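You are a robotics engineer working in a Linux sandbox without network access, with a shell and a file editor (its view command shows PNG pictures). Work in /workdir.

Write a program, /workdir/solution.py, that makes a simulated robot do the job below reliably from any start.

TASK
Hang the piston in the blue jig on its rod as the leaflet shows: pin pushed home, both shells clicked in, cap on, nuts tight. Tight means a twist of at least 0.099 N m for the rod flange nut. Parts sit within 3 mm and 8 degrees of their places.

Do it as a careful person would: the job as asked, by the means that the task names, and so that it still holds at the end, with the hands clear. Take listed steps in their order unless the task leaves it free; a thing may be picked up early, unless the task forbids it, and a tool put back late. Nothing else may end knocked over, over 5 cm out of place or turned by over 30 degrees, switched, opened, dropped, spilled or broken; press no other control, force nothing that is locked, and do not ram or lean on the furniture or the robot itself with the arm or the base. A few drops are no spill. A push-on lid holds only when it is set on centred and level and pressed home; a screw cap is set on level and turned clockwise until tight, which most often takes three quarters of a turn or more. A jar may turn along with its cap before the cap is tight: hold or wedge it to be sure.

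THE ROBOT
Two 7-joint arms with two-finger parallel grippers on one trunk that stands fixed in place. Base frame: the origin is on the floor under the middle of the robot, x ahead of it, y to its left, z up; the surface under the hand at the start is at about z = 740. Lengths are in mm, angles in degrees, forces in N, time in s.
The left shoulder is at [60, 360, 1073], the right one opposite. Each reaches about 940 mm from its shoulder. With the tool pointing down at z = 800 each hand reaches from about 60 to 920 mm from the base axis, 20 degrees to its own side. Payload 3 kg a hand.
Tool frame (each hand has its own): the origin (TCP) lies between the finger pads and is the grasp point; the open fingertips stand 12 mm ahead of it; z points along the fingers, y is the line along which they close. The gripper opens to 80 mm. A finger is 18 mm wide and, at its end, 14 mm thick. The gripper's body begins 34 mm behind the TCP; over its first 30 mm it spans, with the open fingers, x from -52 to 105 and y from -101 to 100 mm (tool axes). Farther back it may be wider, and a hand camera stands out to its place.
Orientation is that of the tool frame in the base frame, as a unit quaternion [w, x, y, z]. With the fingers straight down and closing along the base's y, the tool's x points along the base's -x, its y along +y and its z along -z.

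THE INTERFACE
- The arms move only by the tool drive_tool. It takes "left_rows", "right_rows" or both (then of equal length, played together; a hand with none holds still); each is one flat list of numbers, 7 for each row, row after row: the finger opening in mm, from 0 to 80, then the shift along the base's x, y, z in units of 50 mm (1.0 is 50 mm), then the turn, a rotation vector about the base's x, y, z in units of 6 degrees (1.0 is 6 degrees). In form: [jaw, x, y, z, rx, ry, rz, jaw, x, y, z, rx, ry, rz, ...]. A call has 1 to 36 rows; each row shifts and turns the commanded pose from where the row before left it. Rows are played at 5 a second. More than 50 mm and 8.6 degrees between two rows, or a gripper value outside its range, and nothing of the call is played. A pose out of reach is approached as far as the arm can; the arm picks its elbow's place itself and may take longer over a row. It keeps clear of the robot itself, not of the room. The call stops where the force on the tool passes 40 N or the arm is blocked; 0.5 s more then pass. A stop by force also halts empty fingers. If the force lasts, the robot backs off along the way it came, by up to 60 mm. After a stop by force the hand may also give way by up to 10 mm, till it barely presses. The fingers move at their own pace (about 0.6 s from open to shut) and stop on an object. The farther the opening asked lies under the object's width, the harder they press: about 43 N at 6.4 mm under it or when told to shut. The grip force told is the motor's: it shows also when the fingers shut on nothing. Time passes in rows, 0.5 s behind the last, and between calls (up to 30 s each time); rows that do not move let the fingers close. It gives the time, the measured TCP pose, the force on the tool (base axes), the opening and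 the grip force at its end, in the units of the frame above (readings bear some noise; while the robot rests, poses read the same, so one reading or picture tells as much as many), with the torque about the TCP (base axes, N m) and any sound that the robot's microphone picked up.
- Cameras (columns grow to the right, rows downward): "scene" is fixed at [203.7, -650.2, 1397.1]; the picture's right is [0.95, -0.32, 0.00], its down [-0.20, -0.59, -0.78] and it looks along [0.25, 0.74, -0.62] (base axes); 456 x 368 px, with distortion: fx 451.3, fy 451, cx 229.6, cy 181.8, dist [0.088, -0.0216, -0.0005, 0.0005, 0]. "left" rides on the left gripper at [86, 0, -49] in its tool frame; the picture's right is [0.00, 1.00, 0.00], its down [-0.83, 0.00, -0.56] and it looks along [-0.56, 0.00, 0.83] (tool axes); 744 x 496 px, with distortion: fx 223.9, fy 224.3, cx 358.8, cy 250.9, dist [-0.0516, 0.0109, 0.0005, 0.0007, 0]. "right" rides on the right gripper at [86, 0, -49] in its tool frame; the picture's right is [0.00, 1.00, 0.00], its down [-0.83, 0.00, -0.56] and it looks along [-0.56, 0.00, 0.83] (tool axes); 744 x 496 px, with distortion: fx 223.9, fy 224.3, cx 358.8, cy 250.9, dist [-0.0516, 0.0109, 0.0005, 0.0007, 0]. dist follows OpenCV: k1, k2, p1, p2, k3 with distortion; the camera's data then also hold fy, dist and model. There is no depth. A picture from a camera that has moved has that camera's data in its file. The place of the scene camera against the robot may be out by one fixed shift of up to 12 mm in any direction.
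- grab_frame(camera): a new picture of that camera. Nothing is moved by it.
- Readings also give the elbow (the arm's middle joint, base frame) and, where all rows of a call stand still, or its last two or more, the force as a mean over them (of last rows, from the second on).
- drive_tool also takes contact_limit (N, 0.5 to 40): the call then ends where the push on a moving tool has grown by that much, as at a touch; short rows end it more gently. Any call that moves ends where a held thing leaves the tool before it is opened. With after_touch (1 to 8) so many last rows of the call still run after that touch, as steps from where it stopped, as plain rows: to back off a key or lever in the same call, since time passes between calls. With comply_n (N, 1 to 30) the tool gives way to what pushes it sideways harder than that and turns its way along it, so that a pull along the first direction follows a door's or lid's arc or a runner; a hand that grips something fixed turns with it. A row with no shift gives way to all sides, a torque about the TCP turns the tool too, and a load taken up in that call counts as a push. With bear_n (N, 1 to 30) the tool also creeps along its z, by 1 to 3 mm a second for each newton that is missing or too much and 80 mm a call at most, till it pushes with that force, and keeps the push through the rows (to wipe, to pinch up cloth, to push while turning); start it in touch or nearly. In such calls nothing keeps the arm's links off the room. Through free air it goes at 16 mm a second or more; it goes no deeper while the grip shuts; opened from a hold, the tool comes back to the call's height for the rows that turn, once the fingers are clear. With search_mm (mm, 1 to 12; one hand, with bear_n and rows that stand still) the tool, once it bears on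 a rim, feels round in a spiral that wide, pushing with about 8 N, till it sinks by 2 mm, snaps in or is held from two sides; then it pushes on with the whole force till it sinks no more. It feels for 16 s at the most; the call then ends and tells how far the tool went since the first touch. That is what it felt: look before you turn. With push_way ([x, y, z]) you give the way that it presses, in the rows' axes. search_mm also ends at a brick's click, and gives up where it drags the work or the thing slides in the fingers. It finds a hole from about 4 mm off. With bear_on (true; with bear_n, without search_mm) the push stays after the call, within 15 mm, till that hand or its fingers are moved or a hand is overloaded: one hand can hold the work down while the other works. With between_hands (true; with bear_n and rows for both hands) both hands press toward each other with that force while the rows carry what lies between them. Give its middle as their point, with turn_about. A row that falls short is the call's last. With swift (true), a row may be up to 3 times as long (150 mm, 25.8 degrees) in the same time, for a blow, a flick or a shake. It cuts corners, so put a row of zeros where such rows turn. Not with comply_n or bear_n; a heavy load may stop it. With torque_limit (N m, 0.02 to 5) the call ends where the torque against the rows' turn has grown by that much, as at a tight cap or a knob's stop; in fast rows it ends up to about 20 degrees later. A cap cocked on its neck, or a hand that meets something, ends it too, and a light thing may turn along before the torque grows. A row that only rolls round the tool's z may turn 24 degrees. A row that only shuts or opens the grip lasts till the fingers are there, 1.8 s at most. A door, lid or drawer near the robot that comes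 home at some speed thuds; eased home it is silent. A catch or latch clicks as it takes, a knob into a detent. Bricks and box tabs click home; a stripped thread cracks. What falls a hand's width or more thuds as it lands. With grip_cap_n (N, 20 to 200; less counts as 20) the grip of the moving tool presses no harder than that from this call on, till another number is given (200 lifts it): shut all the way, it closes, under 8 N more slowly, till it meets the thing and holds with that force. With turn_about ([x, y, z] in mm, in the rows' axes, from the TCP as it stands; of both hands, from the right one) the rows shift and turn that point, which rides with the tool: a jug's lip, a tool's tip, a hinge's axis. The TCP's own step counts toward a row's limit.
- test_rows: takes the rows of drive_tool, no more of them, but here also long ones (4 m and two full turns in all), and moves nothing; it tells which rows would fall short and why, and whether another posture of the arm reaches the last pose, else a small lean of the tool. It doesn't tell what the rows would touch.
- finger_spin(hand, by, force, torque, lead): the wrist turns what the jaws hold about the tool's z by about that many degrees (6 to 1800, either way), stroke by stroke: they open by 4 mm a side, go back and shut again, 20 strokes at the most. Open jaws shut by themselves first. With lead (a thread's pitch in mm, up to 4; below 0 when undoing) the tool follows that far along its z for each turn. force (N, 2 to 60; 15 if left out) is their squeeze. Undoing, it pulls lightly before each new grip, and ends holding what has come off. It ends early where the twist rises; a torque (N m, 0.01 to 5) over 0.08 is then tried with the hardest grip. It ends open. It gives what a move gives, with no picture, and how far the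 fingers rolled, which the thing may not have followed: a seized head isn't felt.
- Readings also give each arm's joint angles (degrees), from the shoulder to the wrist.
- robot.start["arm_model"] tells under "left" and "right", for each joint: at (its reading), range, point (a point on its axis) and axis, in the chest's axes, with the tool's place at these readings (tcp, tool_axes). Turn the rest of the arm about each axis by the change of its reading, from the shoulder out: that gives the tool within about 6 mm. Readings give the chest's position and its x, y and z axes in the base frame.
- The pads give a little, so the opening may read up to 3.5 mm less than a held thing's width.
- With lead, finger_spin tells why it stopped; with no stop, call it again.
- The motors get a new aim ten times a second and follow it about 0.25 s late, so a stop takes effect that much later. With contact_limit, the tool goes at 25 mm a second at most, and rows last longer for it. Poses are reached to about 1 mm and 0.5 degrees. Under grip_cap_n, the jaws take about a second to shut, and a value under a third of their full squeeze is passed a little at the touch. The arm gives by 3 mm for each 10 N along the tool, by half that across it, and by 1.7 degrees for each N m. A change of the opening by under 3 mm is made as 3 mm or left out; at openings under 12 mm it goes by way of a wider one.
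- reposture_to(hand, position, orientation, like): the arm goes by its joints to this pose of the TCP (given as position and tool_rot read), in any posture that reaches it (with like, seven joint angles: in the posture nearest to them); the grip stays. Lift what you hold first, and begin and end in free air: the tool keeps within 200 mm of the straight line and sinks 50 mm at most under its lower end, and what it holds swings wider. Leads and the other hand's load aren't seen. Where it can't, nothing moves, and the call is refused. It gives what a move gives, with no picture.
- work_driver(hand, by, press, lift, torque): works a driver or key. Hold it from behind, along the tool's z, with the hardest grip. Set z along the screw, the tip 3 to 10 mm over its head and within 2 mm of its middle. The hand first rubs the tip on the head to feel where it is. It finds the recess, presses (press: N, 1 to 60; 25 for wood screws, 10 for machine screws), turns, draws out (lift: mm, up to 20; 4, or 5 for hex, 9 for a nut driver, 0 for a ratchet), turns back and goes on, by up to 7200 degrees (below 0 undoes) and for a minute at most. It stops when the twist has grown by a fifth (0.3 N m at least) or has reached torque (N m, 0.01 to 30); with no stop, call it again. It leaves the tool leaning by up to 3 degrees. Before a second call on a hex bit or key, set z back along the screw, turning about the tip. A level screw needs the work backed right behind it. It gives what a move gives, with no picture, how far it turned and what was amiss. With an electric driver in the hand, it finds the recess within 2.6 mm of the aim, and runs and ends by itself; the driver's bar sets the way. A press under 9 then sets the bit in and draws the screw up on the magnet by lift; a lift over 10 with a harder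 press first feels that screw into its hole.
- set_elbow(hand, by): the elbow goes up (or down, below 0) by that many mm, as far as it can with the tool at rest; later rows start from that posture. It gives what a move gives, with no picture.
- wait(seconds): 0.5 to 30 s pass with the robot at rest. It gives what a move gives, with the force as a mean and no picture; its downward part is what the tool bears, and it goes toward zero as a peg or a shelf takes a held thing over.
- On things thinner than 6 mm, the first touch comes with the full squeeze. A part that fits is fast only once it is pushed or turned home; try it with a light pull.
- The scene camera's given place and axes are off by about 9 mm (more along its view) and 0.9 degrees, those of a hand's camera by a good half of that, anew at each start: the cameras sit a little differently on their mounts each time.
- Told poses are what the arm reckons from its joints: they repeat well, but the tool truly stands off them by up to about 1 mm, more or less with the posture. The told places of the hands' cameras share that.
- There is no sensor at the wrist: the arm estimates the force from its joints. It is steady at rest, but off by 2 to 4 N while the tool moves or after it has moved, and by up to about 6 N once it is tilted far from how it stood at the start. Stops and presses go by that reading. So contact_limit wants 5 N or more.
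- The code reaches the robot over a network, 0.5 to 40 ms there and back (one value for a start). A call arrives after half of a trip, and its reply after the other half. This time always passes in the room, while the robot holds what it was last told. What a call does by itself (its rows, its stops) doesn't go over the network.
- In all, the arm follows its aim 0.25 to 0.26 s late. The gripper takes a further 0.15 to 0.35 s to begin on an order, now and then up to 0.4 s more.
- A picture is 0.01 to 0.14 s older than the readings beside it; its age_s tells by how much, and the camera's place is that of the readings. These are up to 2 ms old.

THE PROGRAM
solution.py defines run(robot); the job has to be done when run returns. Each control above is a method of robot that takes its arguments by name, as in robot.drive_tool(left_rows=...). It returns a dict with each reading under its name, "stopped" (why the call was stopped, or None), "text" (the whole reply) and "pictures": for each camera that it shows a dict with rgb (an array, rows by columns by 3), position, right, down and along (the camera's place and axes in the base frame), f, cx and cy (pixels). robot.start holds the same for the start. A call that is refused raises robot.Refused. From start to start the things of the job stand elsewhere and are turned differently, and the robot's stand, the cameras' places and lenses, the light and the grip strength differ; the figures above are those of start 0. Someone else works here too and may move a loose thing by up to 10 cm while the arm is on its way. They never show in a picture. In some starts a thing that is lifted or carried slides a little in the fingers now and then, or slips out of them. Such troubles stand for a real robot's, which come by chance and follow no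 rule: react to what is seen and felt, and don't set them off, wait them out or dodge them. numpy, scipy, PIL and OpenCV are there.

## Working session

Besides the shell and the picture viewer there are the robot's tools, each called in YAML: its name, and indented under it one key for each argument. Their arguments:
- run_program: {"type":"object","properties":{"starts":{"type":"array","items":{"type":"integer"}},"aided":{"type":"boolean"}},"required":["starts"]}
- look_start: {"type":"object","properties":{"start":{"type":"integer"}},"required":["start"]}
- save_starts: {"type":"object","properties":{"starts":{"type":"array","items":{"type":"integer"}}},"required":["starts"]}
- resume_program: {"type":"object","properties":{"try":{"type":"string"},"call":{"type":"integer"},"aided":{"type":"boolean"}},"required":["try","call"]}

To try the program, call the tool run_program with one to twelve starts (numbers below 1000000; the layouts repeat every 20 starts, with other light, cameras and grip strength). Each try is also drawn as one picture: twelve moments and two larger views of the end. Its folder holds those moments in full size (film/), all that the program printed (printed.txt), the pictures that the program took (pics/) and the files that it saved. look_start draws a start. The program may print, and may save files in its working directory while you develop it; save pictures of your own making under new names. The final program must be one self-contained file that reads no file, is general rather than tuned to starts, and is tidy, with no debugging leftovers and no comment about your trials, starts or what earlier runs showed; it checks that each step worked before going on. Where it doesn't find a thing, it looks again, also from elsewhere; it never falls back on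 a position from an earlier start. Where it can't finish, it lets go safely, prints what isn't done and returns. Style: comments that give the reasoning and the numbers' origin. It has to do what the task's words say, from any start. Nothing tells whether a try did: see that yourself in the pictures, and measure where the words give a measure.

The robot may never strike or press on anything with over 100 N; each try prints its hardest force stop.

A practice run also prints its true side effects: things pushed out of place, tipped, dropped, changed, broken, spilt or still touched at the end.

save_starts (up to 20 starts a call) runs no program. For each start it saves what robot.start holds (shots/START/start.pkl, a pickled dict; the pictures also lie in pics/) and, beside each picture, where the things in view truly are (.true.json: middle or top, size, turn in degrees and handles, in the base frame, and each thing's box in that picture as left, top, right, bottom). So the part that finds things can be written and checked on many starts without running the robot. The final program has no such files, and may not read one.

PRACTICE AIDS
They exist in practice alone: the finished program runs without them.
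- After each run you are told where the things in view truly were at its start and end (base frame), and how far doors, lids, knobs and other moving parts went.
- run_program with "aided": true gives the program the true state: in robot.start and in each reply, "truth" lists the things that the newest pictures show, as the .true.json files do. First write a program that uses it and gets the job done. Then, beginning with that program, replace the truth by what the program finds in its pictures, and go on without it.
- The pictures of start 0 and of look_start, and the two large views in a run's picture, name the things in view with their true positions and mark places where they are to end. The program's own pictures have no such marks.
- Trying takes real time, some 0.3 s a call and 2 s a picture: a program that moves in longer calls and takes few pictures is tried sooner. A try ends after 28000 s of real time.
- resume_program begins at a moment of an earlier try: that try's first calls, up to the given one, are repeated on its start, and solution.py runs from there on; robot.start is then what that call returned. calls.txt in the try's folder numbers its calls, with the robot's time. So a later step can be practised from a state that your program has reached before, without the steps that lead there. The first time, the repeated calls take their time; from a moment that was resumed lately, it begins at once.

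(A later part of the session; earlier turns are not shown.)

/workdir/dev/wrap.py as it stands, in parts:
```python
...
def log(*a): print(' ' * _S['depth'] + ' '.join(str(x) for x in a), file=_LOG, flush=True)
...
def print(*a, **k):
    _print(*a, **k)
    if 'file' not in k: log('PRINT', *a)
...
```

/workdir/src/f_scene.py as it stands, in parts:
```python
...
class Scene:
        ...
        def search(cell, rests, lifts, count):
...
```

run_program:
  starts: [31,37,34,35,36,38]
  aided: true

```text
start 31: the program ran to its end; ended at 991 s after 476 calls; force stops 0; side effects: none; picture: runs/032_start31/film.png
truly, at the start (base frame, mm): short connecting rod middle [517.0, 167.0, 751.0], turned -164.0 degrees; short wrist pin middle [602.0, -152.0, 757.0], turned -95.0 degrees; rod cap middle [541.0, -53.0, 754.0], turned -170.0 degrees; copper bearing shell middle [818.0, -7.0, 749.0], turned -165.0 degrees; silver bearing shell middle [696.0, -149.0, 749.0], turned -61.0 degrees; rod flange nut middle [470.0, -279.0, 746.0], turned -104.0 degrees; rod flange nut middle [494.0, 54.0, 746.0], turned 77.0 degrees; shell board middle [598.0, -192.0, 751.0], turned 175.0 degrees; new piston middle [650.0, 0.0, 779.0], turned -180.0 degrees; scrap tray middle [680.0, -430.0, 755.0], turned -90.0 degrees; wear plate middle [500.0, -545.0, 743.0], turned -90.0 degrees
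truly, at the end (base frame, mm): short connecting rod middle [650.0, 0.0, 851.0], turned 0.0 degrees; short wrist pin middle [650.0, 0.0, 783.0], turned -90.0 degrees; rod cap middle [650.0, 0.0, 909.0], turned 0.0 degrees; copper bearing shell middle [650.0, 0.0, 884.0], turned 0.0 degrees; silver bearing shell middle [650.0, 0.0, 906.0], turned 0.0 degrees; rod flange nut middle [650.0, 30.0, 929.0], turned 80.0 degrees; rod flange nut middle [650.0, -30.0, 929.0], turned 21.0 degrees; pump cover middle [500.0, -695.0, 755.0], turned -90.0 degrees; hex key middle [500.0, -835.0, 788.0], turned -90.0 degrees; wear plate middle [500.0, -545.0, 743.0], turned -90.0 degrees; key block middle [500.0, -835.0, 760.0], turned -90.0 degrees; cover screw middle [612.0, -760.0, 766.0], turned -90.0 degrees; cover screw middle [612.0, -830.0, 766.0], turned -90.0 degrees; new gear middle [665.0, -767.0, 783.0], turned -90.0 degrees; gear block middle [640.0, -795.0, 755.0], turned -90.0 degrees
Done: pin home, both shells clicked in, cap on, both nuts tight.
calls 476 views 80 time 991 cpu 162

start 37: the program ran to its end; ended at 1113 s after 556 calls; force stops 0; side effects: none; picture: runs/032_start37/film.png
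truly, at the start (base frame, mm): short connecting rod middle [538.0, 194.0, 751.0], turned -176.0 degrees; short wrist pin middle [745.0, -99.0, 757.0], turned -122.0 degrees; rod cap middle [744.0, 191.0, 754.0], turned 156.0 degrees; copper bearing shell middle [769.0, 3.0, 749.0], turned -23.0 degrees; silver bearing shell middle [592.0, -75.0, 749.0], turned -18.0 degrees; rod flange nut middle [470.0, 39.0, 746.0], turned 28.0 degrees; rod flange nut middle [616.0, 125.0, 746.0], turned 76.0 degrees; shell board middle [724.0, -133.0, 751.0], turned 148.0 degrees; new piston middle [650.0, 50.0, 779.0], turned -180.0 degrees; scrap tray middle [680.0, -380.0, 755.0], turned -90.0 degrees; leaflet middle [912.0, 52.0, 873.0], turned -90.0 degrees
truly, at the end (base frame, mm): short connecting rod middle [650.0, 50.0, 851.0], turned 0.0 degrees; short wrist pin middle [649.0, 50.0, 783.0], turned -89.0 degrees; rod cap middle [649.0, 50.0, 909.0], turned 0.0 degrees; copper bearing shell middle [650.0, 50.0, 884.0], turned 0.0 degrees; rod flange nut middle [649.0, 80.0, 929.0], turned 142.0 degrees; rod flange nut middle [650.0, 20.0, 929.0], turned 84.0 degrees; hex key middle [500.0, -785.0, 788.0], turned -90.0 degrees; pump cover middle [500.0, -645.0, 755.0], turned -90.0 degrees; key block middle [500.0, -785.0, 760.0], turned -90.0 degrees; wear plate middle [500.0, -495.0, 743.0], turned -90.0 degrees; cover screw middle [612.0, -710.0, 766.0], turned -90.0 degrees; cover screw middle [612.0, -780.0, 766.0], turned -90.0 degrees; gear block middle [640.0, -745.0, 755.0], turned -90.0 degrees; new gear middle [665.0, -717.0, 783.0], turned -90.0 degrees; new gear middle [665.0, -773.0, 783.0], turned -90.0 degrees
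Done: pin home, both shells clicked in, cap on, both nuts tight.
calls 556 views 89 time 1113 cpu 167

start 34: the program ran to its end; ended at 1038 s after 641 calls; force stops 0; side effects: pr cap on the floor; pr shell cap on the floor; picture: runs/032_start34/film.png
truly, at the start (base frame, mm): short connecting rod middle [501.0, 200.0, 751.0], turned -154.0 degrees; short wrist pin middle [433.0, -150.0, 757.0], turned -81.0 degrees; rod cap middle [585.0, 95.0, 754.0], turned 100.0 degrees; copper bearing shell middle [352.0, -26.0, 749.0], turned 176.0 degrees; silver bearing shell middle [595.0, -18.0, 749.0], turned -6.0 degrees; rod flange nut middle [568.0, -124.0, 746.0], turned -69.0 degrees; rod flange nut middle [500.0, -73.0, 746.0], turned -171.0 degrees; shell board middle [440.0, -189.0, 751.0], turned -171.0 degrees; new piston middle [500.0, 0.0, 779.0], turned -180.0 degrees; scrap tray middle [530.0, -430.0, 755.0], turned -90.0 degrees; leaflet middle [763.0, 74.0, 873.0], turned -92.0 degrees
truly, at the end (base frame, mm): short connecting rod middle [501.0, 0.0, 851.0], turned 0.0 degrees; copper bearing shell middle [501.0, 0.0, 884.0], turned 1.0 degrees; rod flange nut middle [568.0, -124.0, 746.0], turned -69.0 degrees; rod flange nut middle [554.0, -95.0, 746.0], turned -171.0 degrees; pump cover middle [350.0, -695.0, 755.0], turned -90.0 degrees; hex key middle [350.0, -835.0, 788.0], turned -90.0 degrees; wear plate middle [350.0, -545.0, 743.0], turned -90.0 degrees; cover screw middle [462.0, -760.0, 766.0], turned -90.0 degrees; key block middle [350.0, -835.0, 760.0], turned -90.0 degrees; new gear middle [515.0, -767.0, 783.0], turned -90.0 degrees; cover screw middle [462.0, -830.0, 766.0], turned -90.0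 degrees; gear block middle [490.0, -795.0, 755.0], turned -90.0 degrees; new gear middle [515.0, -823.0, 783.0], turned -90.0 degrees; rusty gear middle [601.0, -760.0, 757.0], turned -90.0 degrees; scrap tray middle [530.0, -430.0, 755.0], turned -90.0 degrees; rusty gear middle [601.0, -830.0, 757.0], turned -90.0 degrees
Setback: the rod slipped out of the fingers
Setback: the fingers missed the silver shell
Setback: the cap slipped out of the fingers
Setback: there is no room to take the cap
Setback: the cap is no longer where it was seen
Setback: the cap was not found
Setback: the cap was not found
Setback: the cap was not found
Not done: put the cap on; tighten the first nut; turn the piston square again; tighten the second nut; turn the piston square again
calls 641 views 124 time 1038 cpu 394

start 35: the program ran to its end; ended at 265 s after 169 calls; force stops 0; side effects: none; picture: runs/032_start35/film.png
truly, at the start (base frame, mm): short connecting rod middle [748.0, 244.0, 751.0], turned 163.0 degrees; short wrist pin middle [769.0, -90.0, 757.0], turned -84.0 degrees; rod cap middle [532.0, 226.0, 754.0], turned -26.0 degrees; copper bearing shell middle [615.0, -110.0, 749.0], turned 105.0 degrees; silver bearing shell middle [511.0, -67.0, 749.0], turned -18.0 degrees; rod flange nut middle [639.0, 132.0, 746.0], turned 151.0 degrees; rod flange nut middle [620.0, -252.0, 746.0], turned 60.0 degrees; scrap tray middle [730.0, -380.0, 755.0], turned -90.0 degrees; wear plate middle [550.0, -495.0, 743.0], turned -90.0 degrees; shell board middle [774.0, -130.0, 751.0], turned -174.0 degrees; new piston middle [700.0, 50.0, 779.0], turned -180.0 degrees
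truly, at the end (base frame, mm): short connecting rod middle [699.0, 50.0, 851.0], turned 0.0 degrees; short wrist pin middle [769.0, -91.0, 757.0], turned -84.0 degrees; rod cap middle [532.0, 226.0, 754.0], turned -26.0 degrees; copper bearing shell middle [615.0, -110.0, 749.0], turned 105.0 degrees; silver bearing shell middle [511.0, -67.0, 749.0], turned -18.0 degrees; rod flange nut middle [639.0, 132.0, 746.0], turned 151.0 degrees; rod flange nut middle [620.0, -252.0, 746.0], turned 60.0 degrees; hex key middle [550.0, -785.0, 788.0], turned -90.0 degrees; pump cover middle [550.0, -645.0, 755.0], turned -90.0 degrees; key block middle [550.0, -785.0, 760.0], turned -90.0 degrees; wear plate middle [550.0, -495.0, 743.0], turned -90.0 degrees; cover screw middle [662.0, -710.0, 766.0], turned -90.0 degrees
Setback: the fingers missed the pin
Setback: the fingers missed the pin
Setback: the fingers missed the pin
Setback: the fingers missed the pin
Setback: the fingers missed the pin
Setback: the fingers missed the pin
Not done: push the pin home; click the copper shell into the rod; click the silver shell into the cap; put the cap on; tighten the first nut; turn the piston square again; tighten the second nut; turn the piston square again
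calls 169 views 30 time 265 cpu 112

start 36: the program ran to its end; ended at 1276 s after 688 calls; force stops 0; side effects: none; picture: runs/032_start36/film.png
truly, at the start (base frame, mm): short connecting rod middle [408.0, 92.0, 751.0], turned -170.0 degrees; short wrist pin middle [525.0, -227.0, 757.0], turned -103.0 degrees; rod cap middle [586.0, -24.0, 754.0], turned -10.0 degrees; copper bearing shell middle [355.0, -158.0, 749.0], turned -141.0 degrees; silver bearing shell middle [356.0, -5.0, 749.0], turned 133.0 degrees; rod flange nut middle [281.0, -220.0, 746.0], turned -15.0 degrees; rod flange nut middle [382.0, -95.0, 746.0], turned -172.0 degrees; shell board middle [516.0, -266.0, 751.0], turned 167.0 degrees; new piston middle [500.0, -100.0, 779.0], turned -180.0 degrees; scrap tray middle [530.0, -530.0, 755.0], turned -90.0 degrees; leaflet middle [777.0, -94.0, 873.0], turned -75.0 degrees
truly, at the end (base frame, mm): short connecting rod middle [499.0, -100.0, 851.0], turned -179.0 degrees; short wrist pin middle [499.0, -100.0, 783.0], turned 90.0 degrees; rod cap middle [500.0, -100.0, 909.0], turned -179.0 degrees; rod flange nut middle [499.0, -70.0, 929.0], turned 143.0 degrees; rod flange nut middle [500.0, -130.0, 929.0], turned 142.0 degrees; wear plate middle [350.0, -645.0, 743.0], turned -90.0 degrees; pump cover middle [350.0, -795.0, 755.0], turned -90.0 degrees; hex key middle [350.0, -935.0, 788.0], turned -90.0 degrees; cover screw middle [462.0, -860.0, 766.0], turned -90.0 degrees; scrap tray middle [530.0, -530.0, 755.0], turned -90.0 degrees; key block middle [350.0, -935.0, 760.0], turned -90.0 degrees; new gear middle [515.0, -867.0, 783.0], turned -90.0 degrees; gear block middle [490.0, -895.0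, 755.0], turned -90.0 degrees; cover screw middle [462.0, -930.0, 766.0], turned -90.0 degrees; new gear middle [515.0, -923.0, 783.0], turned -90.0 degrees; rusty gear middle [601.0, -860.0, 757.0], turned -90.0 degrees
Setback: the copper shell slipped out of the fingers
Setback: the right arm was stopped (stopped in row 6 (right hand): the held thing left the tool; the commanded pose )
Setback: the fingers missed the silver shell
Setback: the second nut slipped out of the fingers
Done: pin home, both shells clicked in, cap on, both nuts tight.
calls 688 views 106 time 1276 cpu 192

start 38: the program ran to its end; ended at 664 s after 354 calls; force stops 0; side effects: pr shell rod on the floor; picture: runs/032_start38/film.png
truly, at the start (base frame, mm): short connecting rod middle [583.0, 198.0, 751.0], turned -167.0 degrees; short wrist pin middle [703.0, -117.0, 757.0], turned -92.0 degrees; rod cap middle [748.0, 237.0, 754.0], turned 24.0 degrees; copper bearing shell middle [530.0, 58.0, 749.0], turned 98.0 degrees; silver bearing shell middle [760.0, 127.0, 749.0], turned 101.0 degrees; rod flange nut middle [546.0, 3.0, 746.0], turned 82.0 degrees; rod flange nut middle [532.0, -42.0, 746.0], turned 2.0 degrees; shell board middle [701.0, -157.0, 751.0], turned 178.0 degrees; new piston middle [650.0, 50.0, 779.0], turned -180.0 degrees; scrap tray middle [680.0, -380.0, 755.0], turned -90.0 degrees; leaflet middle [916.0, 8.0, 873.0], turned -94.0 degrees
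truly, at the end (base frame, mm): short connecting rod middle [651.0, 50.0, 851.0], turned -1.0 degrees; short wrist pin middle [651.0, 50.0, 783.0], turned -90.0 degrees; rod cap middle [748.0, 237.0, 754.0], turned 24.0 degrees; silver bearing shell middle [760.0, 127.0, 749.0], turned 101.0 degrees; rod flange nut middle [546.0, 3.0, 746.0], turned 82.0 degrees; rod flange nut middle [532.0, -42.0, 746.0], turned 2.0 degrees; hex key middle [500.0, -785.0, 788.0], turned -90.0 degrees; pump cover middle [500.0, -645.0, 755.0], turned -90.0 degrees; key block middle [500.0, -785.0, 760.0], turned -90.0 degrees; wear plate middle [500.0, -495.0, 743.0], turned -90.0 degrees; cover screw middle [612.0, -710.0, 766.0], turned -90.0 degrees; cover screw middle [612.0, -780.0, 766.0], turned -90.0 degrees; gear block middle [640.0, -745.0, 755.0], turned -90.0 degrees; new gear middle [665.0, -717.0, 783.0], turned -90.0 degrees; new gear middle [665.0, -773.0, 783.0], turned -90.0 degrees
Setback: the copper shell slipped out of the fingers
Setback: the copper shell was not found
Setback: the copper shell was not found
Setback: the copper shell was not found
Setback: the copper shell was not found
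Setback: the copper shell was not found
Not done: click the copper shell into the rod; click the silver shell into the cap; put the cap on; tighten the first nut; turn the piston square again; tighten the second nut; turn the piston square again
calls 354 views 91 time 664 cpu 428
```

```bash
cd /workdir && W=200 python3 dev/l.py 032_start35 "=== .*pin" "PRINT Not" | head -70
```

```text
=== fit_pin
 APPROACH pin to_go [13.6 11.3]
  locate pin half (25,25): [768.6,-89.5,757] up [0,0,1] sc0.56 err [0.4,-0.5,0] tilt 90 yaw -84.0
 PICK pin right grip 8 open 42 cost 26.3 [768.6,-89.5,763] tilt 0 yaw 6
  #90 r drive<8> [769,-89.2,763.8] w 41.9
  #91 r drive [769,-89.1,763.8] w 22.1
PRINT Setback: the fingers missed the pin
=== fit_pin
 APPROACH pin to_go [13.6 11.3]
  locate pin half (25,25): [767.7,-89.6,757] up [0,0,1] sc0.51 err [1.3,-0.4,0] tilt 90 yaw -84.0
 PICK pin right grip 9 open 42 cost 26.4 [767.7,-89.6,763] tilt 0 yaw -174
  #104 r drive<8> [767.5,-89.9,763.5] w 41.9
  #105 r drive [767.4,-89.9,763.4] w 22.1
PRINT Setback: the fingers missed the pin
=== fit_pin
 APPROACH pin to_go [13.6 11.3]
  locate pin half (25,25): [768.5,-89.5,757] up [0,0,1] sc0.57 err [0.5,-0.5,0] tilt 90 yaw -84.0
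 PICK pin right grip 8 open 42 cost 29.3 [768.5,-89.5,763] tilt 0 yaw 6
  #118 r drive<8> [768.6,-89.5,764.3] w 41.9
  #119 r drive [768.5,-89.5,764.2] w 22.1
PRINT Setback: the fingers missed the pin
=== fit_pin
 APPROACH pin to_go [13.6 11.3]
  locate pin half (25,25): [767.6,-89.6,757] up [0,0,1] sc0.52 err [1.4,-0.4,0] tilt 90 yaw -84.0
 PICK pin right grip 8 open 42 cost 29.4 [767.6,-89.6,763] tilt 0 yaw -174
  #132 r drive<8> [768,-90,764.1] w 41.9
  #133 r drive [767.9,-90,764] w 22.1
PRINT Setback: the fingers missed the pin
=== fit_pin
 APPROACH pin to_go [13.6 11.3]
  locate pin half (25,25): [768.4,-89.5,757] up [0,0,1] sc0.52 err [0.6,-1.5,0] tilt 90 yaw -84.0
 PICK pin right grip 8 open 42 cost 32.3 [768.4,-89.5,763] tilt 0 yaw 6
  #146 r drive<8> [768.8,-89.6,763.7] w 41.9
  #147 r drive [768.9,-89.6,763.8] w 22.1
PRINT Setback: the fingers missed the pin
=== fit_pin
 APPROACH pin to_go [13.6 11.3]
  locate pin half (25,25): [767.8,-89.6,757] up [0,0,1] sc0.52 err [1.2,-0.4,0] tilt 90 yaw -84.0
 PICK pin right grip 8 open 42 cost 32.4 [767.8,-89.6,763] tilt 0 yaw -174
  #160 r drive<8> [767.9,-90,763.9] w 41.9
  #161 r drive [767.9,-90.1,763.9] w 22.1
PRINT Setback: the fingers missed the pin
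=== stand_back
PRINT Not done: push the pin home; click the copper shell into the rod; click the silver shell into the cap; put the cap on; tighten the first nut; turn the piston square again; tighten the second nut
```

```bash
cd /workdir && J=1 A=1 W=220 python3 dev/l.py 032_start38 "=== .*copper" "PRINT Setback: the copper shell was not" | grep -n "" | tail -75 | cut -c1-200
```

```text
1:=== fit_copper
2: APPROACH copper shell to_go [24.6 14.1 27.6]
3:  #112 l drive [570.3,31.3,789.5] w 62.6 J [13,36,17,118,-85,21,105]
4:  #113 l drive [570.3,31.3,814.5] w 62.6 J [12,33,19,120,-81,22,101]
5:  #114 l repos [530.8,32.6,815.3] w 62.6 J [27,28,11,124,-81,34,31]
6:  #115 l repos [492.6,36,815.2] w 62.6 J [43,26,3,128,-85,46,-35]
7:  #116 l drive [492.9,36,802.8] w 62.6 J [43,28,3,128,-86,46,-33]
8:  #118 l repos [503.7,26.1,797.5] w 62.6 J [44,34,5,118,-68,58,-30]
9:  #119 l repos [515.7,16.5,792.4] w 62.6 J [43,42,6,103,-51,70,-32]
10:  locate copper shell half (25,25): [530.5,57.9,749] up [-1,0,0] sc0.76 err [-0.5,0.1,0] tilt 90 yaw 98.0
11: PICK copper shell left grip 6 open 63 cost 28.8 [528.7,47.5,762] tilt 48 yaw -115
12:  #121 l drive [514.7,16.5,792.3] w 62.6 J [43,42,6,104,-51,70,-32]
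13:  #122 l drive<8> [529.3,47.3,761.9] w 62.6 J [41,44,5,105,-54,66,-31]
14:  #123 l drive [529.3,47.1,762] w 42.4 J [41,44,5,105,-54,66,-31]
15:  #124 l drive [528.6,47.5,806.8] w 42.4 J [41,38,5,108,-52,68,-34]
16: PUT DOWN copper shell
17:  drop cost 14.7 at [479.1,96.9,764] tool tilt 26 yaw -120 up [0,0.19,0.98]
18:  #125 l drive [528.7,48.1,906.8] w 42.4 J [40,27,7,110,-49,74,-40]
19:  #126 l repos [506.6,77.4,906.8] w 42.4 J [34,20,0,114,-6,66,-84]
20:  #127 l repos [493.4,81.5,903.9] w 2.8 J [35,16,-3,121,3,58,-93] like [32,9,-8,135,39,46,-125] stopped (left hand): the held thing left the tool; the commanded pose is now the measured one {'heard
21:PRINT Setback: the copper shell slipped out of the fingers
22:=== fit_copper
23: LOOK_AROUND
24:  #128 l drive [493.8,79,904] w 80.0 J [35,16,-3,121,3,58,-92] {'heard': 'thud,thud,thud,thud'}
25:  #129 l drive [493.6,79.1,907.2] w 80.0 J [35,16,-3,121,3,58,-92]
26:  #130 l drive [493.6,81.4,906.9] w 80.0 J [35,16,-3,122,3,58,-93]
27:  #131 l repos [504,81.9,907.5] w 80.0 J [26,19,4,117,5,64,-34]
28:  #132 l repos [515.5,81.4,906.9] w 80.0 J [16,22,13,112,7,68,25]
29:  #133 l drive [515.1,80.9,857.3] w 80.0 J [16,28,13,112,7,63,24]
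30:  #135 l repos [505.1,94.6,857.6] w 80.0 J [26,20,-1,124,29,51,40]
31:  #136 l repos [495,108.1,857.4] w 80.0 J [40,15,-13,136,53,36,57]
32:  #138 l repos [494.7,81.3,857.1] w 80.0 J [30,21,0,122,13,53,16]
33:  #139 l repos [495.2,54.8,856.9] w 80.0 J [26,27,14,114,-23,63,-21]
34: locate copper shell half (150,150): NONE err [-1215.9,551.8,-879] tilt 90 yaw -108.0
35: SURVEY
36:  #141 l drive [494.4,54.9,907] w 80.0 J [26,21,15,114,-21,68,-23]
37:  #142 l repos [604.9,100,944.7] w 80.0 J [16,28,9,96,4,75,22]
38:  #144 l drive [604.8,249.8,944.7] w 80.0 J [7,21,4,107,3,72,9]
39:  #146 l repos [703.1,204.2,944.3] w 80.0 J [14,36,4,83,-16,77,-36]
40:  #148 l drive [650.7,65.5,949.3] w 80.0 J [23,30,12,95,-34,66,-60]
41:  #150 l drive [650.7,65.2,974.2] w 80.0 J [22,29,12,94,-33,68,-62]
42:  #151 l repos [705.3,116.8,973.9] w 80.0 J [15,30,6,91,-4,60,-7]
43:  #152 l drive [705.1,116.3,970.7] w 80.0 J [15,30,6,91,-4,59,-7]
44:  #154 l repos [604,252.8,975.7] w 80.0 J [13,8,0,123,-12,50,-1]
45:  #155 l repos [502.5,387.7,980.8] w 80.0 J [6,-10,-6,144,-17,47,-2]
46:  #156 l repos [401.9,523.6,984.9] w 80.0 J [-3,-24,-21,156,-21,48,-14]
47:  #157 l repos [300.2,659.5,989.6] w 80.0 J [-14,-27,-38,154,-22,50,-35]
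48:  #158 r repos [376.3,-509.7,978.5] w 80.0 J [-5,-27,-19,158,-17,52,-9]
49:  #159 r repos [452,-361.5,967] w 80.0 J [6,-13,-4,148,-9,54,11]
50:  #160 r repos [528.3,-210.4,955.6] w 80.0 J [14,6,5,126,-3,61,22]
51:  #161 r repos [604.6,-60.2,944.7] w 80.0 J [18,31,10,92,4,76,26]
52:  #163 r drive [604.7,-209.2,944.3] w 80.0 J [9,22,5,105,3,72,13]
53:  #165 r repos [702.4,-165,944.2] w 80.0 J [17,39,5,79,-16,79,-34]
54:  #167 r drive [650.7,-26.7,949.1] w 80.0 J [26,34,12,88,-33,69,-59]
55:  #169 r repos [705.2,-76.9,970.9] w 80.0 J [18,33,7,86,-4,61,-4]
56: fixtures [('leaflet','[816,16,740]',0.67),('tray','[680.9,-377.6,740]',0.61),('board','[702.7,-155.6,740]',0.58)]
57: locate copper shell half (260,360): NONE err [-1358.7,633.3,-731] tilt 90 yaw -108.0
58:PRINT Setback: the copper shell was not found
```

```bash
cd /workdir && A=1 W=200 python3 dev/l.py 032_start34 "=== fit_cap" "PRINT Setback: the cap was not" | cut -c1-190 | grep -v "repos \[.*w 80" | head -90; grep -n "BOARD" -A8 src/b_models.py | head -40
```

```text
=== fit_cap
 APPROACH cap to_go [21.2 11.2 11.2 21.7]
  #424 l drive [583.8,100.5,817] w 36.1
  #425 l drive [584.2,100.5,865.9] w 36.1
  #426 l repos [602.4,88.1,864.4] w 36.1
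  #427 l repos [620.4,75.4,864.9] w 36.1
  #428 l drive [620,75,815] w 36.1
  #430 l drive [625.1,102.5,805.1] w 36.1
  locate cap half (25,25): [586.4,96.7,754] up [0,0,-1] sc0.54 err [-0.4,0.3,0] tilt 0 yaw 100.0
 PICK cap left grip 37 open 36 cost 30.4 [616.7,102.2,760.8] tilt 12 yaw 10
  #432 l drive [625.6,103.5,805.2] w 36.1
  #433 l drive<8> [616.4,102.4,759.8] w 36.1
  #434 l drive [616.3,102.3,759.9] w 22.1
  #435 l drive [616.1,102.8,805.3] w 22.1
 PUT DOWN cap
  drop cost 21.4 at [530,209.8,768] tool tilt 12 yaw -10 up [0,0,-1]
  #436 l drive [559.5,205.2,804.5] w 22.1
  slid? 0.57 [-0.4,0,0.5] 1.0
  refit cap held sc0.57 moved [-0.1,0,0.1] [0,0.5,0] at [529.4,210.6,798.3] err [-0.4,0.4,-0.3] tilt 0 yaw 80.0
  #438 l drive [560.2,205,786.5] w 22.1
  #439 l drive<8> [559.8,205.2,763.4] w 22.1
  #440 l drive<8> [560.1,205.5,760.1] w 22.1 T7
  #441 l drive [560,205.6,760.1] w 29.9
  #442 l drive [568.7,203.3,804.4] w 29.9
 APPROACH cap to_go [21.2 11.2 11.2 21.7]
  #443 l drive [568.7,203.3,804.3] w 36.1
  #444 l repos [562.7,213.8,810] w 36.1
  #445 l repos [556.2,225.2,816] w 36.1
  #447 l drive [445.3,224.8,816.4] w 36.1
  #449 l drive [559.5,204.8,806.1] w 36.1
  locate cap half (25,25): [529.4,210.6,754] up [0,0,-1] sc0.61 err [0.6,0.4,0] tilt 0 yaw 80.0
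 PICK cap left grip 0 open 36 cost 19.9 [558.9,205.5,761] tilt 0 yaw 170
  #451 l drive [558.6,205.3,806.2] w 36.1
  #452 l drive<8> [558.8,206.2,761.6] w 36.1
  #453 l drive [558.8,206.1,761.7] w 22.1
  #454 l drive [558.8,205.3,806.7] w 22.1
 PUT DOWN cap
  drop cost 12.9 at [516.2,207.4,778.5] tool tilt 90 yaw -170 up [0,1,0]
  #455 l drive [559.6,205.9,982.4] w 22.1
  #456 l drive [558.1,205.1,980.6] w 22.1
  #457 l repos [554.9,205.7,980.8] w 22.1
  #458 l repos [549.8,205.8,981.5] w 22.1
  #459 l repos [540.9,206.6,981.6] w 0.0 F [-0.3,-0.4,1] stopped (left hand): the held thing left the tool; the commanded pose is now the measured one {'heard': 'thud'} SETBACK the cap slipp
PRINT Setback: the cap slipped out of the fingers
=== fit_cap
 LOOK_AROUND
  #460 l drive [540.9,206.7,981.6] w 80.0 F [-0.2,-0.2,1.2] {'heard': 'thud'}
 locate cap half (150,150): [651.3,366,786.8] up [0,-0.7,0.72] sc0.38 LEAN err [-57.3,11,-775.8] tilt 90 yaw 31.0
 APPROACH cap to_go [21.2 11.2 11.2 21.7]
  #469 l drive [526,189.8,856.9] w 36.1
  #470 l repos [557.7,267.6,830.9] w 36.1
  #471 l repos [574,307.5,818.3] w 36.1
  #472 l repos [590,345.6,804.9] w 36.1
  #474 l drive [589.7,346,854.8] w 36.1
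  #475 l repos [646.9,361.5,855] w 36.1
  #476 l drive [646.5,362.1,830.4] w 36.1
  #478 l drive [604.3,322.1,794.9] w 36.1
  locate cap half (25,25): NONE err [-57.3,11,-775.8] tilt 90 yaw 31.0
  locate cap half (130,130): [735.9,301.1,761.8] up [-0.33,-0.13,0.93] sc0.51 LEAN err [-141.9,75.9,-750.8] tilt 90 yaw 31.0
 DRAG cap
PRINT Setback: there is no room to take the cap
=== fit_cap
 APPROACH cap to_go [21.2 11.2 11.2 21.7]
  LOOK_AROUND
   #480 l drive [604.5,322.3,795] w 80.0
   #481 l drive [604,322.2,819.8] w 80.0
   #485 l drive [695.6,300.8,1019] w 80.0
   #487 l drive [742.7,327.7,869.9] w 80.0
   #489 l drive [742.9,328.1,994.1] w 80.0
   #492 l drive [725.7,339.9,924] w 80.0
  locate cap half (25,25): NONE err [-141.9,75.9,-750.8] tilt 90 yaw 31.0
  locate cap half (130,130): NONE err [-141.9,75.9,-750.8] tilt 90 yaw 31.0
PRINT Setback: the cap is no longer where it was seen
=== fit_cap
 LOOK_AROUND
  #496 l drive [695.9,300.9,1007.1] w 80.0
  #498 l drive [743.2,328.4,857.6] w 80.0
  #500 l drive [742.4,327.4,1006.7] w 80.0
  #503 l drive [725.5,340,912.8] w 80.0
 locate cap half (150,150): NONE err [-141.9,75.9,-750.8] tilt 90 yaw 31.0
 SURVEY
  #505 l drive [725.3,339.7,962.5] w 80.0
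  #508 l drive [453.7,49.6,944.7] w 80.0
  #510 l drive [453.4,200.3,944.3] w 80.0
  #514 l drive [500.3,15.3,949.8] w 80.0
  #516 l drive [500.3,15.7,974.7] w 80.0
  #518 l drive [554.8,67.1,970.9] w 80.0
  #520 r drive [300.2,-660.3,989.8] w 79.8
  #525 r repos [338.5,-521.9,978.8] w 79.8
  #526 r repos [377.1,-385.5,967] w 79.8
87:BOARD, LEAFLET, SHELL = board_solid(), leaflet_solid(), shell_solid(1)
88:PIN_ON_BOARD = shift(0, 40, 17)
89-TRAY = Solid(Prism(2, 0, 30, rect(-55, 55, -60, 60), rect(-52, 52, -57, 57)), grain=10)
90-# The next work place along the bench, seen from the jig: another leaflet and another jig.
91-NEIGHBOUR = Solid(Prism(2, 0, 270, rect(200, 420, -800, -405), drawn=False),
92-                  Prism(2, 0, 140, rect(-100, 200, -700, -530), drawn=False), grain=30)
93-PIN = Solid(Prism(0, -27.7, 27.7, circle(8.9), circle(5.3)), grain=7)
94-# A nut's origin is in the middle of its flange's face. Along y it measures 13 mm between the
95-# jaws and when it lies on its side, though that is where its hexagon shows two corners.
96-NUT = Solid(Prism(2, 1.5, NUT_HEIGHT, arc(7.4, 30, 330, 6), circle(3.7, n=16)),
```

```bash
cd /workdir && cat dev/t_slip.py; python3 - <<'E'
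import glob,re
for f in sorted(glob.glob('runs/0[23]*/log.txt')):
    L=open(f).read().splitlines()
    for i,l in enumerate(L):
        if 'left the tool' in l and l.strip().startswith('#'):
            m=re.search(r'\[([^]]*)\]',l)
            pk=[k for k in range(i) if 'PICK' in L[k]][-1]
            nxt=next((x for x in L[i+1:] if 'locate' in x),'')
            m2=re.search(r'locate (.*?) half.*?: (\S+ ?\S* ?\S*).*?err (\[[^]]*\])',nxt)
            print(f[5:17],L[pk].split('grip')[0].strip()[5:],'@',m[1], '->', m2 and (m2[2],m2[3]))
E
```

```text
import re,glob,sys,collections
C=collections.Counter(); Sl=collections.Counter()
for f in sorted(glob.glob('/workdir/runs/%s*/log.txt'%sys.argv[1])):
    cur=None; out=[]; w=0
    for l in open(f):
        m=re.search(r'PICK (.*) (left|right) grip (\d+)',l)
        if m: n=m[1].split()[-1]; g=int(m[3]); cur=(n,'final' if (n=='shell' and g<6) else 'o' if n=='shell' else ''); C[cur]+=1; k=0; out.append(n[0]+'F'*(cur[1]=='final'))
        m=re.match(r' *#\d+ t\d+ . (\w+).*?\[[^]]*, ([0-9.]+)\] w ([0-9.]+)',l)
        if m and cur:
            k+=1
            if 'SETBACK the' in l and 'slipped' in l: Sl[cur]+=1; out[-1]+='!%d(w%s)'%(k-3,w)
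            w=m[3]
    print(f.split('/')[-2],*out)
for k in C: print(k,Sl[k],'/',C[k])
020_start0/l pin right @ 586.8, -111.0, 809.7 -> None
023_start1/l rod left @ 671.8, 220.4, 801.3 -> None
023_start1/l rod left @ 537.1, 257.9, 800.9 -> None
026_start22/ rod right @ 318.9, 204.7, 850.9 -> None
026_start22/ rod left @ 321.7, 208.3, 800.8 -> None
026_start22/ silver shell right @ 559.5, -170.3, 825.2 -> None
026_start22/ cap right @ 507.6, 186.6, 953.3 -> None
027_start22/ copper shell left @ 306.2, 78.3, 865.4 -> None
028_start26/ cap left @ 506.5, 305.9, 981.0 -> None
028_start27/ rod right @ 427.8, 139.5, 800.3 -> None
028_start27/ rod left @ 424.9, 139.9, 884.5 -> None
028_start27/ pin left @ 336.6, -57.1, 802.3 -> None
028_start27/ cap right @ 536.1, 209.3, 838.3 -> None
028_start27/ cap left @ 493.4, 190.3, 844.9 -> None
031_start31/ silver shell right @ 740.5, -247.0, 810.1 -> None
031_start31/ silver shell right @ 730.4, -245.9, 816.8 -> None
031_start31/ silver shell right @ 751.7, -248.2, 898.5 -> None
031_start32/ rod left @ 508.3, -12.5, 1003.7 -> None
031_start32/ silver shell right @ 636.4, -315.4, 817.2 -> None
031_start32/ cap right @ 533.6, 110.7, 856.4 -> None
032_start34/ rod right @ 495.3, 197.0, 1001.3 -> None
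032_start34/ cap left @ 540.9, 206.6, 981.6 -> None
032_start36/ copper shell left @ 366.4, -197.5, 804.9 -> None
032_start36/ copper shell right @ 505.2, -92.7, 949.5 -> None
032_start36/ second nut left @ 457.9, -101.6, 959.1 -> None
032_start38/ copper shell left @ 493.4, 81.5, 903.9 -> None
```

```bash
cd /workdir && sed -n 60,88p src/b_models.py; J=1 A=1 python3 dev/l.py 032_start34 "#452" "#459"
```

```text
def board_solid():
    """Origin on the bench under its middle; two V cradles at its -y end, pin rails at +y."""
    wedge = np.array([[4, 8], [26, 8], [26, 22]])
    cradles = [Prism(0, x - 5, x + 5, wedge * (s, 1) + (-35, 0))
               for x in (-22, 22) for s in (-1, 1)]
    rails = [Prism(2, 8, 11, rect(-15, 15, y - 1, y + 1), drawn=False, floor=True)
             for y in (33, 47)]
    return Solid(Prism(2, 0.5, 8, rect(-40, 40, -75, 75), floor=True), *cradles, *rails, grain=7)


def leaflet_solid():
    """Origin on the bench under its foot. Its rim and the frame printed in it are matched."""
    rim = np.array([[151, -210, 265], [0, -210, 3], [0, 210, 3], [151, 210, 265]])
    printed = np.array([[139, -203, 244], [3.5, -203, 9], [3.5, 203, 9], [139, 203, 244]])
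    stand = Prism(1, -209, 209, np.array([[1, 0], [190, 0], [160, 265], [153, 265]]), drawn=False)
    return Solid(stand, grain=20,
                 lines=np.vstack([np.stack([c[:-1], c[1:]], 1) for c in (rim, printed)]))


def shell_solid(side):
    """Origin on its axis, hollow side up (side 1) or down. Its ends stop 2 degrees short."""
    wall = np.vstack([arc(SADDLE - 0.1, -178, -2, 13), arc(LINING, -2, -178, 13)])
    return Solid(Prism(0, -9, 9, wall * side))


JIG, PISTON, ROD, CAP = jig_solid(), piston_solid(), rod_solid(), cap_solid()
BOARD, LEAFLET, SHELL = board_solid(), leaflet_solid(), shell_solid(1)
PIN_ON_BOARD = shift(0, 40, 17)
  #452 l drive<8> [558.8,206.2,761.6] w 36.1 J [-35,46,47,126,-62,37,-132]
  #453 l drive [558.8,206.1,761.7] w 22.1 J [-35,46,47,126,-62,37,-132]
  #454 l drive [558.8,205.3,806.7] w 22.1 J [-40,41,54,128,-56,40,-135]
 PUT DOWN cap
  drop cost 12.9 at [516.2,207.4,778.5] tool tilt 90 yaw -170 up [0,1,0]
  #455 l drive [559.6,205.9,982.4] w 22.1 J [-66,27,87,128,-34,55,-149]
  #456 l drive [558.1,205.1,980.6] w 22.1 J [-66,27,87,128,-34,55,-149]
  #457 l repos [554.9,205.7,980.8] w 22.1 J [-52,15,76,126,-33,60,-144]
  #458 l repos [549.8,205.8,981.5] w 22.1 J [-35,10,62,126,-42,65,-132]
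  #459 l repos [540.9,206.6,981.6] w 0.0 J [-3,6,38,133,-68,70,-97] stopped (left hand): the held thing left the tool; the commanded pose is now the measured one {'heard': 'thud'} SETBACK the cap slip
```

```bash
cd /workdir && cat dev/mock.py
```

```text
# mock.py STARTS [seed] [slip prob]: planning only, perfect vision, kinematic robot
import sys,os
src=open('/workdir/dev/common.py').read(); exec(src)
import io,contextlib,traceback
st0=pickle.load(open('/workdir/shots/0/start.pkl','rb'))
rng=np.random.default_rng(int(sys.argv[2]) if len(sys.argv)>2 else 0); SLIP=float(sys.argv[3]) if len(sys.argv)>3 else 0
V=int(os.environ.get('V',0)); L=[]; S={}
def log(*a):
    L.append(' '.join(str(x) for x in a))
    if V: print(L[-1],file=sys.stderr)
def tl(T): return '%s t%.0f y%.0f'%(T[:3,3].round().astype(int).tolist(),angle(T[:3,2],(0,0,-1)),np.degrees(np.arctan2(-T[1,0],-T[0,0])))
class Rob:
    Refused=KeyError
    def __init__(s): s.start=dict(st0)
def setarm(a,T,q,w=None):
    x,y,z,ww=Rotation.from_matrix(T[:3,:3]).as_quat(); r=a.readings; h=a.side
    r[h+'_position']=T[:3,3].tolist(); r[h+'_tool_rot']=[ww,x,y,z]; r[h+'_joint angles']=q
    if w is not None: r[h+'_width']=w
def call(a,control,**k):
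    S['calls']+=1; T=a.tool; q=a.joints; stop=''
    if control=='reposture_to':
        w,*v=k['orientation']; T=pose(k['position'],Rotation.from_quat([*v,w]).as_matrix()); q,ok=a.chain.inverse(T[None],np.array([k['like']]),20,ease=False); q=q[0]
        if not ok[0]: log('REPOSTURE unreachable',tl(T)); return 'refused'
        setarm(a,T,q)
    elif control=='set_elbow': pass
    elif control=='finger_spin':
        setarm(a,shift(0,0,-3)@T,q,20); a.readings['fingers rolled']=2100; return 'the torque asked for'
    else:
        rows=np.reshape(k[a.side+'_rows'],(-1,7)); d=rows[:,1:4].sum(0)*50; w=rows[:,4:].sum(0)*6
        G=pose(T[:3,3]+d,turn(w)@T[:3,:3])
        if norm(d)+norm(w)>0:
            for P in between(T,G,40,10):
                q,ok=a.chain.inverse(P[None],q[None],10); q=q[0]
            if not ok[0]: log('SHORT',a.side,tl(G),q.round()); G=a.chain.forward(q[None])[0][0]
            S['worst']=max(S['worst'],a.chain.strain(q[None])[0][0])
        jaw=rows[0,0]; setarm(a,G,q,max(jaw,S['grip']) if jaw==0 else jaw)
        if jaw>0 and S.get('shut'): S['grip']=0
        S['shut']=jaw==0
        if S.get('touch') and 'contact_limit' in k and abs(d[2]+12)<.1: stop='as much as was asked'; setarm(a,shift(0,0,9)@G,q)
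        if k.get('contact_limit',0)>(33 if os.environ.get('LU') else 20): a.sounds.append('snap')
        if a.part and 'contact_limit' not in k and d[2]>30 and rng.random()<SLIP:
            part,a.part,a.aim=a.part,None,a.tool; part.lose(a.tool); setarm(a,G,q,0); S['grip']=0; raise Setback('slip '+part.name)
    return stop
Arm.call=call
Arm.look=lambda a:None
_pick=Hands.pick
def pick(h,p,o):
    S['grip']=p.kind.width[o.index]; S['shut']=0; S['picks'].append(p.name[0]+o.arm.side[0]+'*'*int(o.opened>p.kind.width[o.index]+p.kind.slack[o.index]+1)); log('PICK',p.name,o.arm.side,'grip',o.index//len(p.kind.twins),'cost %.1f'%o.cost,tl(o.tool)); _pick(h,p,o)
Hands.pick=pick
_drag=Hands.drag
def drag(h,p,r):
    S['drag']=p.body.T; m=p.middle; S['picks'].append('DRAG'); S['touch']=1
    try: _drag(h,p,r)
    finally: S['touch']=0
    log('WHY dragged',p.name,(p.last-m).round(),h.chosen.arm.side,tl(h.chosen.tool),'%.1f'%h.chosen.cost)
Hands.drag=drag
_ch=Hands.choose
def choose(h,p,*a): o=_ch(h,p,*a); log('CHOSE',p,o.arm.side,o.index,'cost %.1f'%o.cost,tl(o.tool),o.posture.round()); return o
Hands.choose=choose
_bg=Hands.best_grip
def bg(h,p,T,r,*a,**k):
    o=_bg(h,p,T,r,*a,**k)
    if k:
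        if not o and T is p.body.T: S["picks"].append("(early)")
        return o
    if V and T is p.body.T:
        log(' best',p.name,(p.middle-h.scene.beside_jig(0,0)).round(),o and '%s %d %.1f %s'%(o.arm.side,o.index,o.cost,tl(o.tool)))
    if not o and T is p.body.T and not S.get('why'):
        S['why']=1
        k=p.kind; tools=T@k.grips; room=h.scene.room(p.body); op=k.width+k.slack; hh=hand_height(tools,op)-740
        i=np.flatnonzero((hh>=.8)&np.isfinite(np.minimum(r.after,np.min(list(r.finals.values()),0))))
        cl=room.for_hand(tools[i],k.width[i],op[i]); log('WHY',p.name,(p.middle-h.scene.beside_jig(0,0)).round(),'yaw',turn_of(T).round(),len(i))
        names={id(b):n for n,b in h.scene.fixed.items()}; names.update({id(q.body):q.name for q in h.scene.loose})
        for j in i[np.argsort(-cl)[:int(os.environ.get("WHY",0))]]:
            t=tools[j][None]; back=t@shift(0,0,-STAND_OFF)
            def who(P,sw=0):
                c=[(Room(740,[b]).for_hand(P,k.width[j],op[j],sw).min(),names[id(b)][:7]) for b in h.scene.bodies(p.body)]; return '%.1f %s'%min(c)
            up=lambda e:np.vstack([shift(0,0,z)@e for z in (0,30,60,100,150)])
            qs=[a.chain.reach(t) for a in h.arms]
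            log('WHY  g%d'%(j//len(k.twins)),tl(t[0]),'| at',who(t),'| swept',who(t,45),'| up',who(up(pose(UP/2)@t)),'| backup',who(up(back)),'| strain',[float(round(q[1][0],1)) for q in qs],'balls',[round(room.for_balls(*a.chain.balls(q[0]))[0]) for a,q in zip(h.arms,qs)])
    return o
Hands.best_grip=bg
_hop=Hands.hop
def hop(h,a,g,q):
    r=_hop(h,a,g,q)
    if not r: log('HOPFAIL',a.side,tl(a.aim),a.joints.round(),'->',tl(g),None if q is None else q.round())
    return r
Hands.hop=hop
Hands.check_grip=lambda *a:True
def refit(b,*a): b.score=.6; return b
def dropped(sc,part,at):
    for k in range(200):
        rest=part.kind.rests[rng.integers(len(part.kind.rests))]
        T=shift(*(np.r_[at[:2]+rng.normal(0,8+k,2),740]))@rz(rng.uniform(0,360))@rest.T
        P=apply(T,part.solid.skin); r=sc.room()
        inside=any(p.contains(apply(inv(b.T),P)[:,:2]).any() for b in sc.fixed.values() for p in b.solid.prisms if p.floor)
        if not inside and r.tree.query(P)[0].min()>4: return part.lying(T,rest.prior)
def locate(sc,part,views,centre,half):
    if part.body is None and S.get('drag') is not None: T=S.pop('drag'); part.body=part.lying(pose(part.last-apply(T,part.solid.middle))@T,FLAT)
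    if part.body is None: part.body=dropped(sc,part,part.last); log('lies',part.name,part.middle.round(),part.body.T[2,:3].round(1))
    return True
Scene.locate=locate
LAY=json.load(open('/workdir/dev/layouts.json'))
def look_over(j):
    sc=j.scene; t=LAY[str(S['start']%20)]; P=shift(*t['piston'],740); sc.floor=740.
    sc.fixed={'jig':Body(JIG,P),'piston':Body(PISTON,P@shift(0,0,43)),'neighbour':Body(NEIGHBOUR,P),'tray':Body(TRAY,P@shift(30,-430,0)),
      'leaflet':Body(LEAFLET,shift(*t['leaflet'][:2],740)@rz(t['leaflet'][2])@shift(-98,0,0)),'board':Body(BOARD,shift(*t['board'][:2],740)@rz(t['board'][2]))}
    for p in sc.loose:
        if p.kind is PIN_KIND: T=sc.fixed['board'].T@PIN_ON_BOARD
        else:
            x,y,a=t[p.name]
            for k in range(60):
                T=shift(x,y,740+8*(k>30 and p.kind is SHELL_KIND))@rz((a+rng.normal(0,8)) if p.kind is ROD_KIND else float(os.environ["YAW"]) if "YAW" in os.environ and p.kind is SHELL_KIND else rng.uniform(0,360))@p.kind.rests[0].T
                if sc.room().tree.query(apply(T,p.solid.skin))[0].min()>4: break
        p.body=p.lying(T,FLAT)
    for a in j.hands.arms: a.glide(raised(a.aim,1080))
    j.hands.travel(j.hands.arms[0],with_camera_at((520,80,1170),0,20)); j.hands.survey()
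Job.look_over=look_over
for s in eval(sys.argv[1]):
    rng=np.random.default_rng([s,int(sys.argv[2]) if len(sys.argv)>2 else 0]); L.clear(); S.update(why=0,start=s,calls=0,grip=0,picks=[],worst=0); t0=time.time(); out=io.StringIO()
    try:
        with contextlib.redirect_stdout(sys.stderr if V else out): j=Job(Rob()); TRIES=3+10*bool(SLIP); j.run()
    except Exception: out.write(traceback.format_exc()[-600:])
    msgs=[l for l in out.getvalue().splitlines() if 'slip' not in l]; cnt={m:msgs.count(m) for m in msgs}
    print(s,'calls',S['calls'],'%.0fs'%(time.time()-t0),' '.join(S['picks']),'worst %.1f'%S['worst'],'|',' | '.join('%dx %s'%(c,m[:70]) for m,c in cnt.items() if not m.startswith('Done')),flush=True)
    for l in [l for l in L if l.startswith(('HOPFAIL','SHORT','REPOST'))][:3]+[l for l in L if l.startswith('WHY')]: print('     ',l)
```

```bash
cd /workdir && sed -n 1,135p src/a_geom.py
```

```text
"""Hang the piston that stands in the blue jig on its connecting rod.

The leaflet's order: rod into the piston, pin in from the robot's side, copper shell into the
rod, silver shell into the cap, cap onto the studs, two flange nuts.

Everything is found with the hand cameras, by matching the edges of small solid models. A part
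that does not lie in a way from which it can be fitted, as at the start or after a slip, is
turned over on the bench till it does. Lengths are in mm, angles in degrees, forces in N.
"""

from collections import namedtuple
from copy import copy
from functools import cached_property, partial
from itertools import islice, product

import cv2
import numpy as np
from scipy import ndimage
from scipy.spatial import cKDTree
from scipy.spatial.transform import Rotation

# ---------------------------------------------------------------------------------------------
# Poses, as 4 x 4 matrices
# ---------------------------------------------------------------------------------------------


def turn(vector):
    return Rotation.from_rotvec(np.radians(np.asarray(vector, float))).as_matrix()


def turn_of(T):
    return np.degrees(Rotation.from_matrix(T[..., :3, :3]).as_rotvec())


def pose(p=(0, 0, 0), R=np.eye(3)):
    T = np.eye(4)
    T[:3, :3], T[:3, 3] = R[:3, :3], p
    return T


def shift(x, y, z):
    return pose((x, y, z))


def rx(a):
    return pose(R=turn((a, 0, 0)))


def ry(a):
    return pose(R=turn((0, a, 0)))


def rz(a):
    return pose(R=turn((0, 0, a)))


def squared(M):
    """The rotation nearest to a matrix of rounded axes."""
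    u, _, v = np.linalg.svd(np.asarray(M, float))
    return u @ v


inv = np.linalg.inv


def apply(T, P):
    return np.asarray(P, float) @ T[:3, :3].T + T[:3, 3]


def apply_all(Ts, P):
    """The points P under each of the poses Ts."""
    return P @ Ts[:, :3, :3].transpose(0, 2, 1) + Ts[:, None, :3, 3]


def norm(v):
    return np.linalg.norm(v, axis=-1)


def unit(v):
    return np.asarray(v, float) / np.maximum(norm(v), 1e-9)[..., None]


def angle(u, v):
    return float(np.degrees(np.arccos(np.clip(unit(u) @ unit(v), -1, 1))))


def gap(A, B):
    """Distance and angle between two poses."""
    return float(norm(A[:3, 3] - B[:3, 3])), float(norm(turn_of(inv(A) @ B)))


def between(A, B, step=12.0, swing=5.0):
    """Poses along the straight, evenly turning way from A to B, without A."""
    distance, turned = gap(A, B)
    count = int(np.ceil(max(distance / step, turned / swing, 1)))
    d, w = B[:3, 3] - A[:3, 3], turn_of(B @ inv(A))
    return np.array([pose(A[:3, 3] + s * d, turn(s * w) @ A[:3, :3])
                     for s in np.arange(1, count + 1) / count])


# ---------------------------------------------------------------------------------------------
# Solids: unions of prisms, with their edges, their skin and an exact test of what they hide
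# ---------------------------------------------------------------------------------------------


def arc(r, a0, a1, n, centre=(0, 0)):
    a = np.radians(np.linspace(a0, a1, n))
    return np.c_[r * np.cos(a), r * np.sin(a)] + centre


def circle(r, centre=(0, 0), n=24):
    return arc(r, 0, 360, n + 1, centre)[:-1]


def rect(u0, u1, v0, v1):
    return np.array([[u0, v0], [u1, v0], [u1, v1], [u0, v1]], float)


def mirrored(half):
    """A closed outline from its half at u >= 0."""
    half = np.asarray(half, float)
    other = half[::-1] * (-1, 1)
    return np.vstack([half, other[np.abs(other[:, 0]) > 1e-6]])


def spaced(lo, hi, step):
    """Numbers from lo to hi, both included, at most step apart."""
    return np.linspace(lo, hi, int(np.ceil(norm(np.atleast_1d(hi - lo)) / step)) + 1)


class Prism:
    """Closed flat loops (an outline, then holes) drawn along one axis from lo to hi.

    The loops' coordinates are (y, z) along x, (x, z) along y and (x, y) along z. A prism that
    is not drawn has no edges to match; it still hides things and is in the way. A floor is one
```

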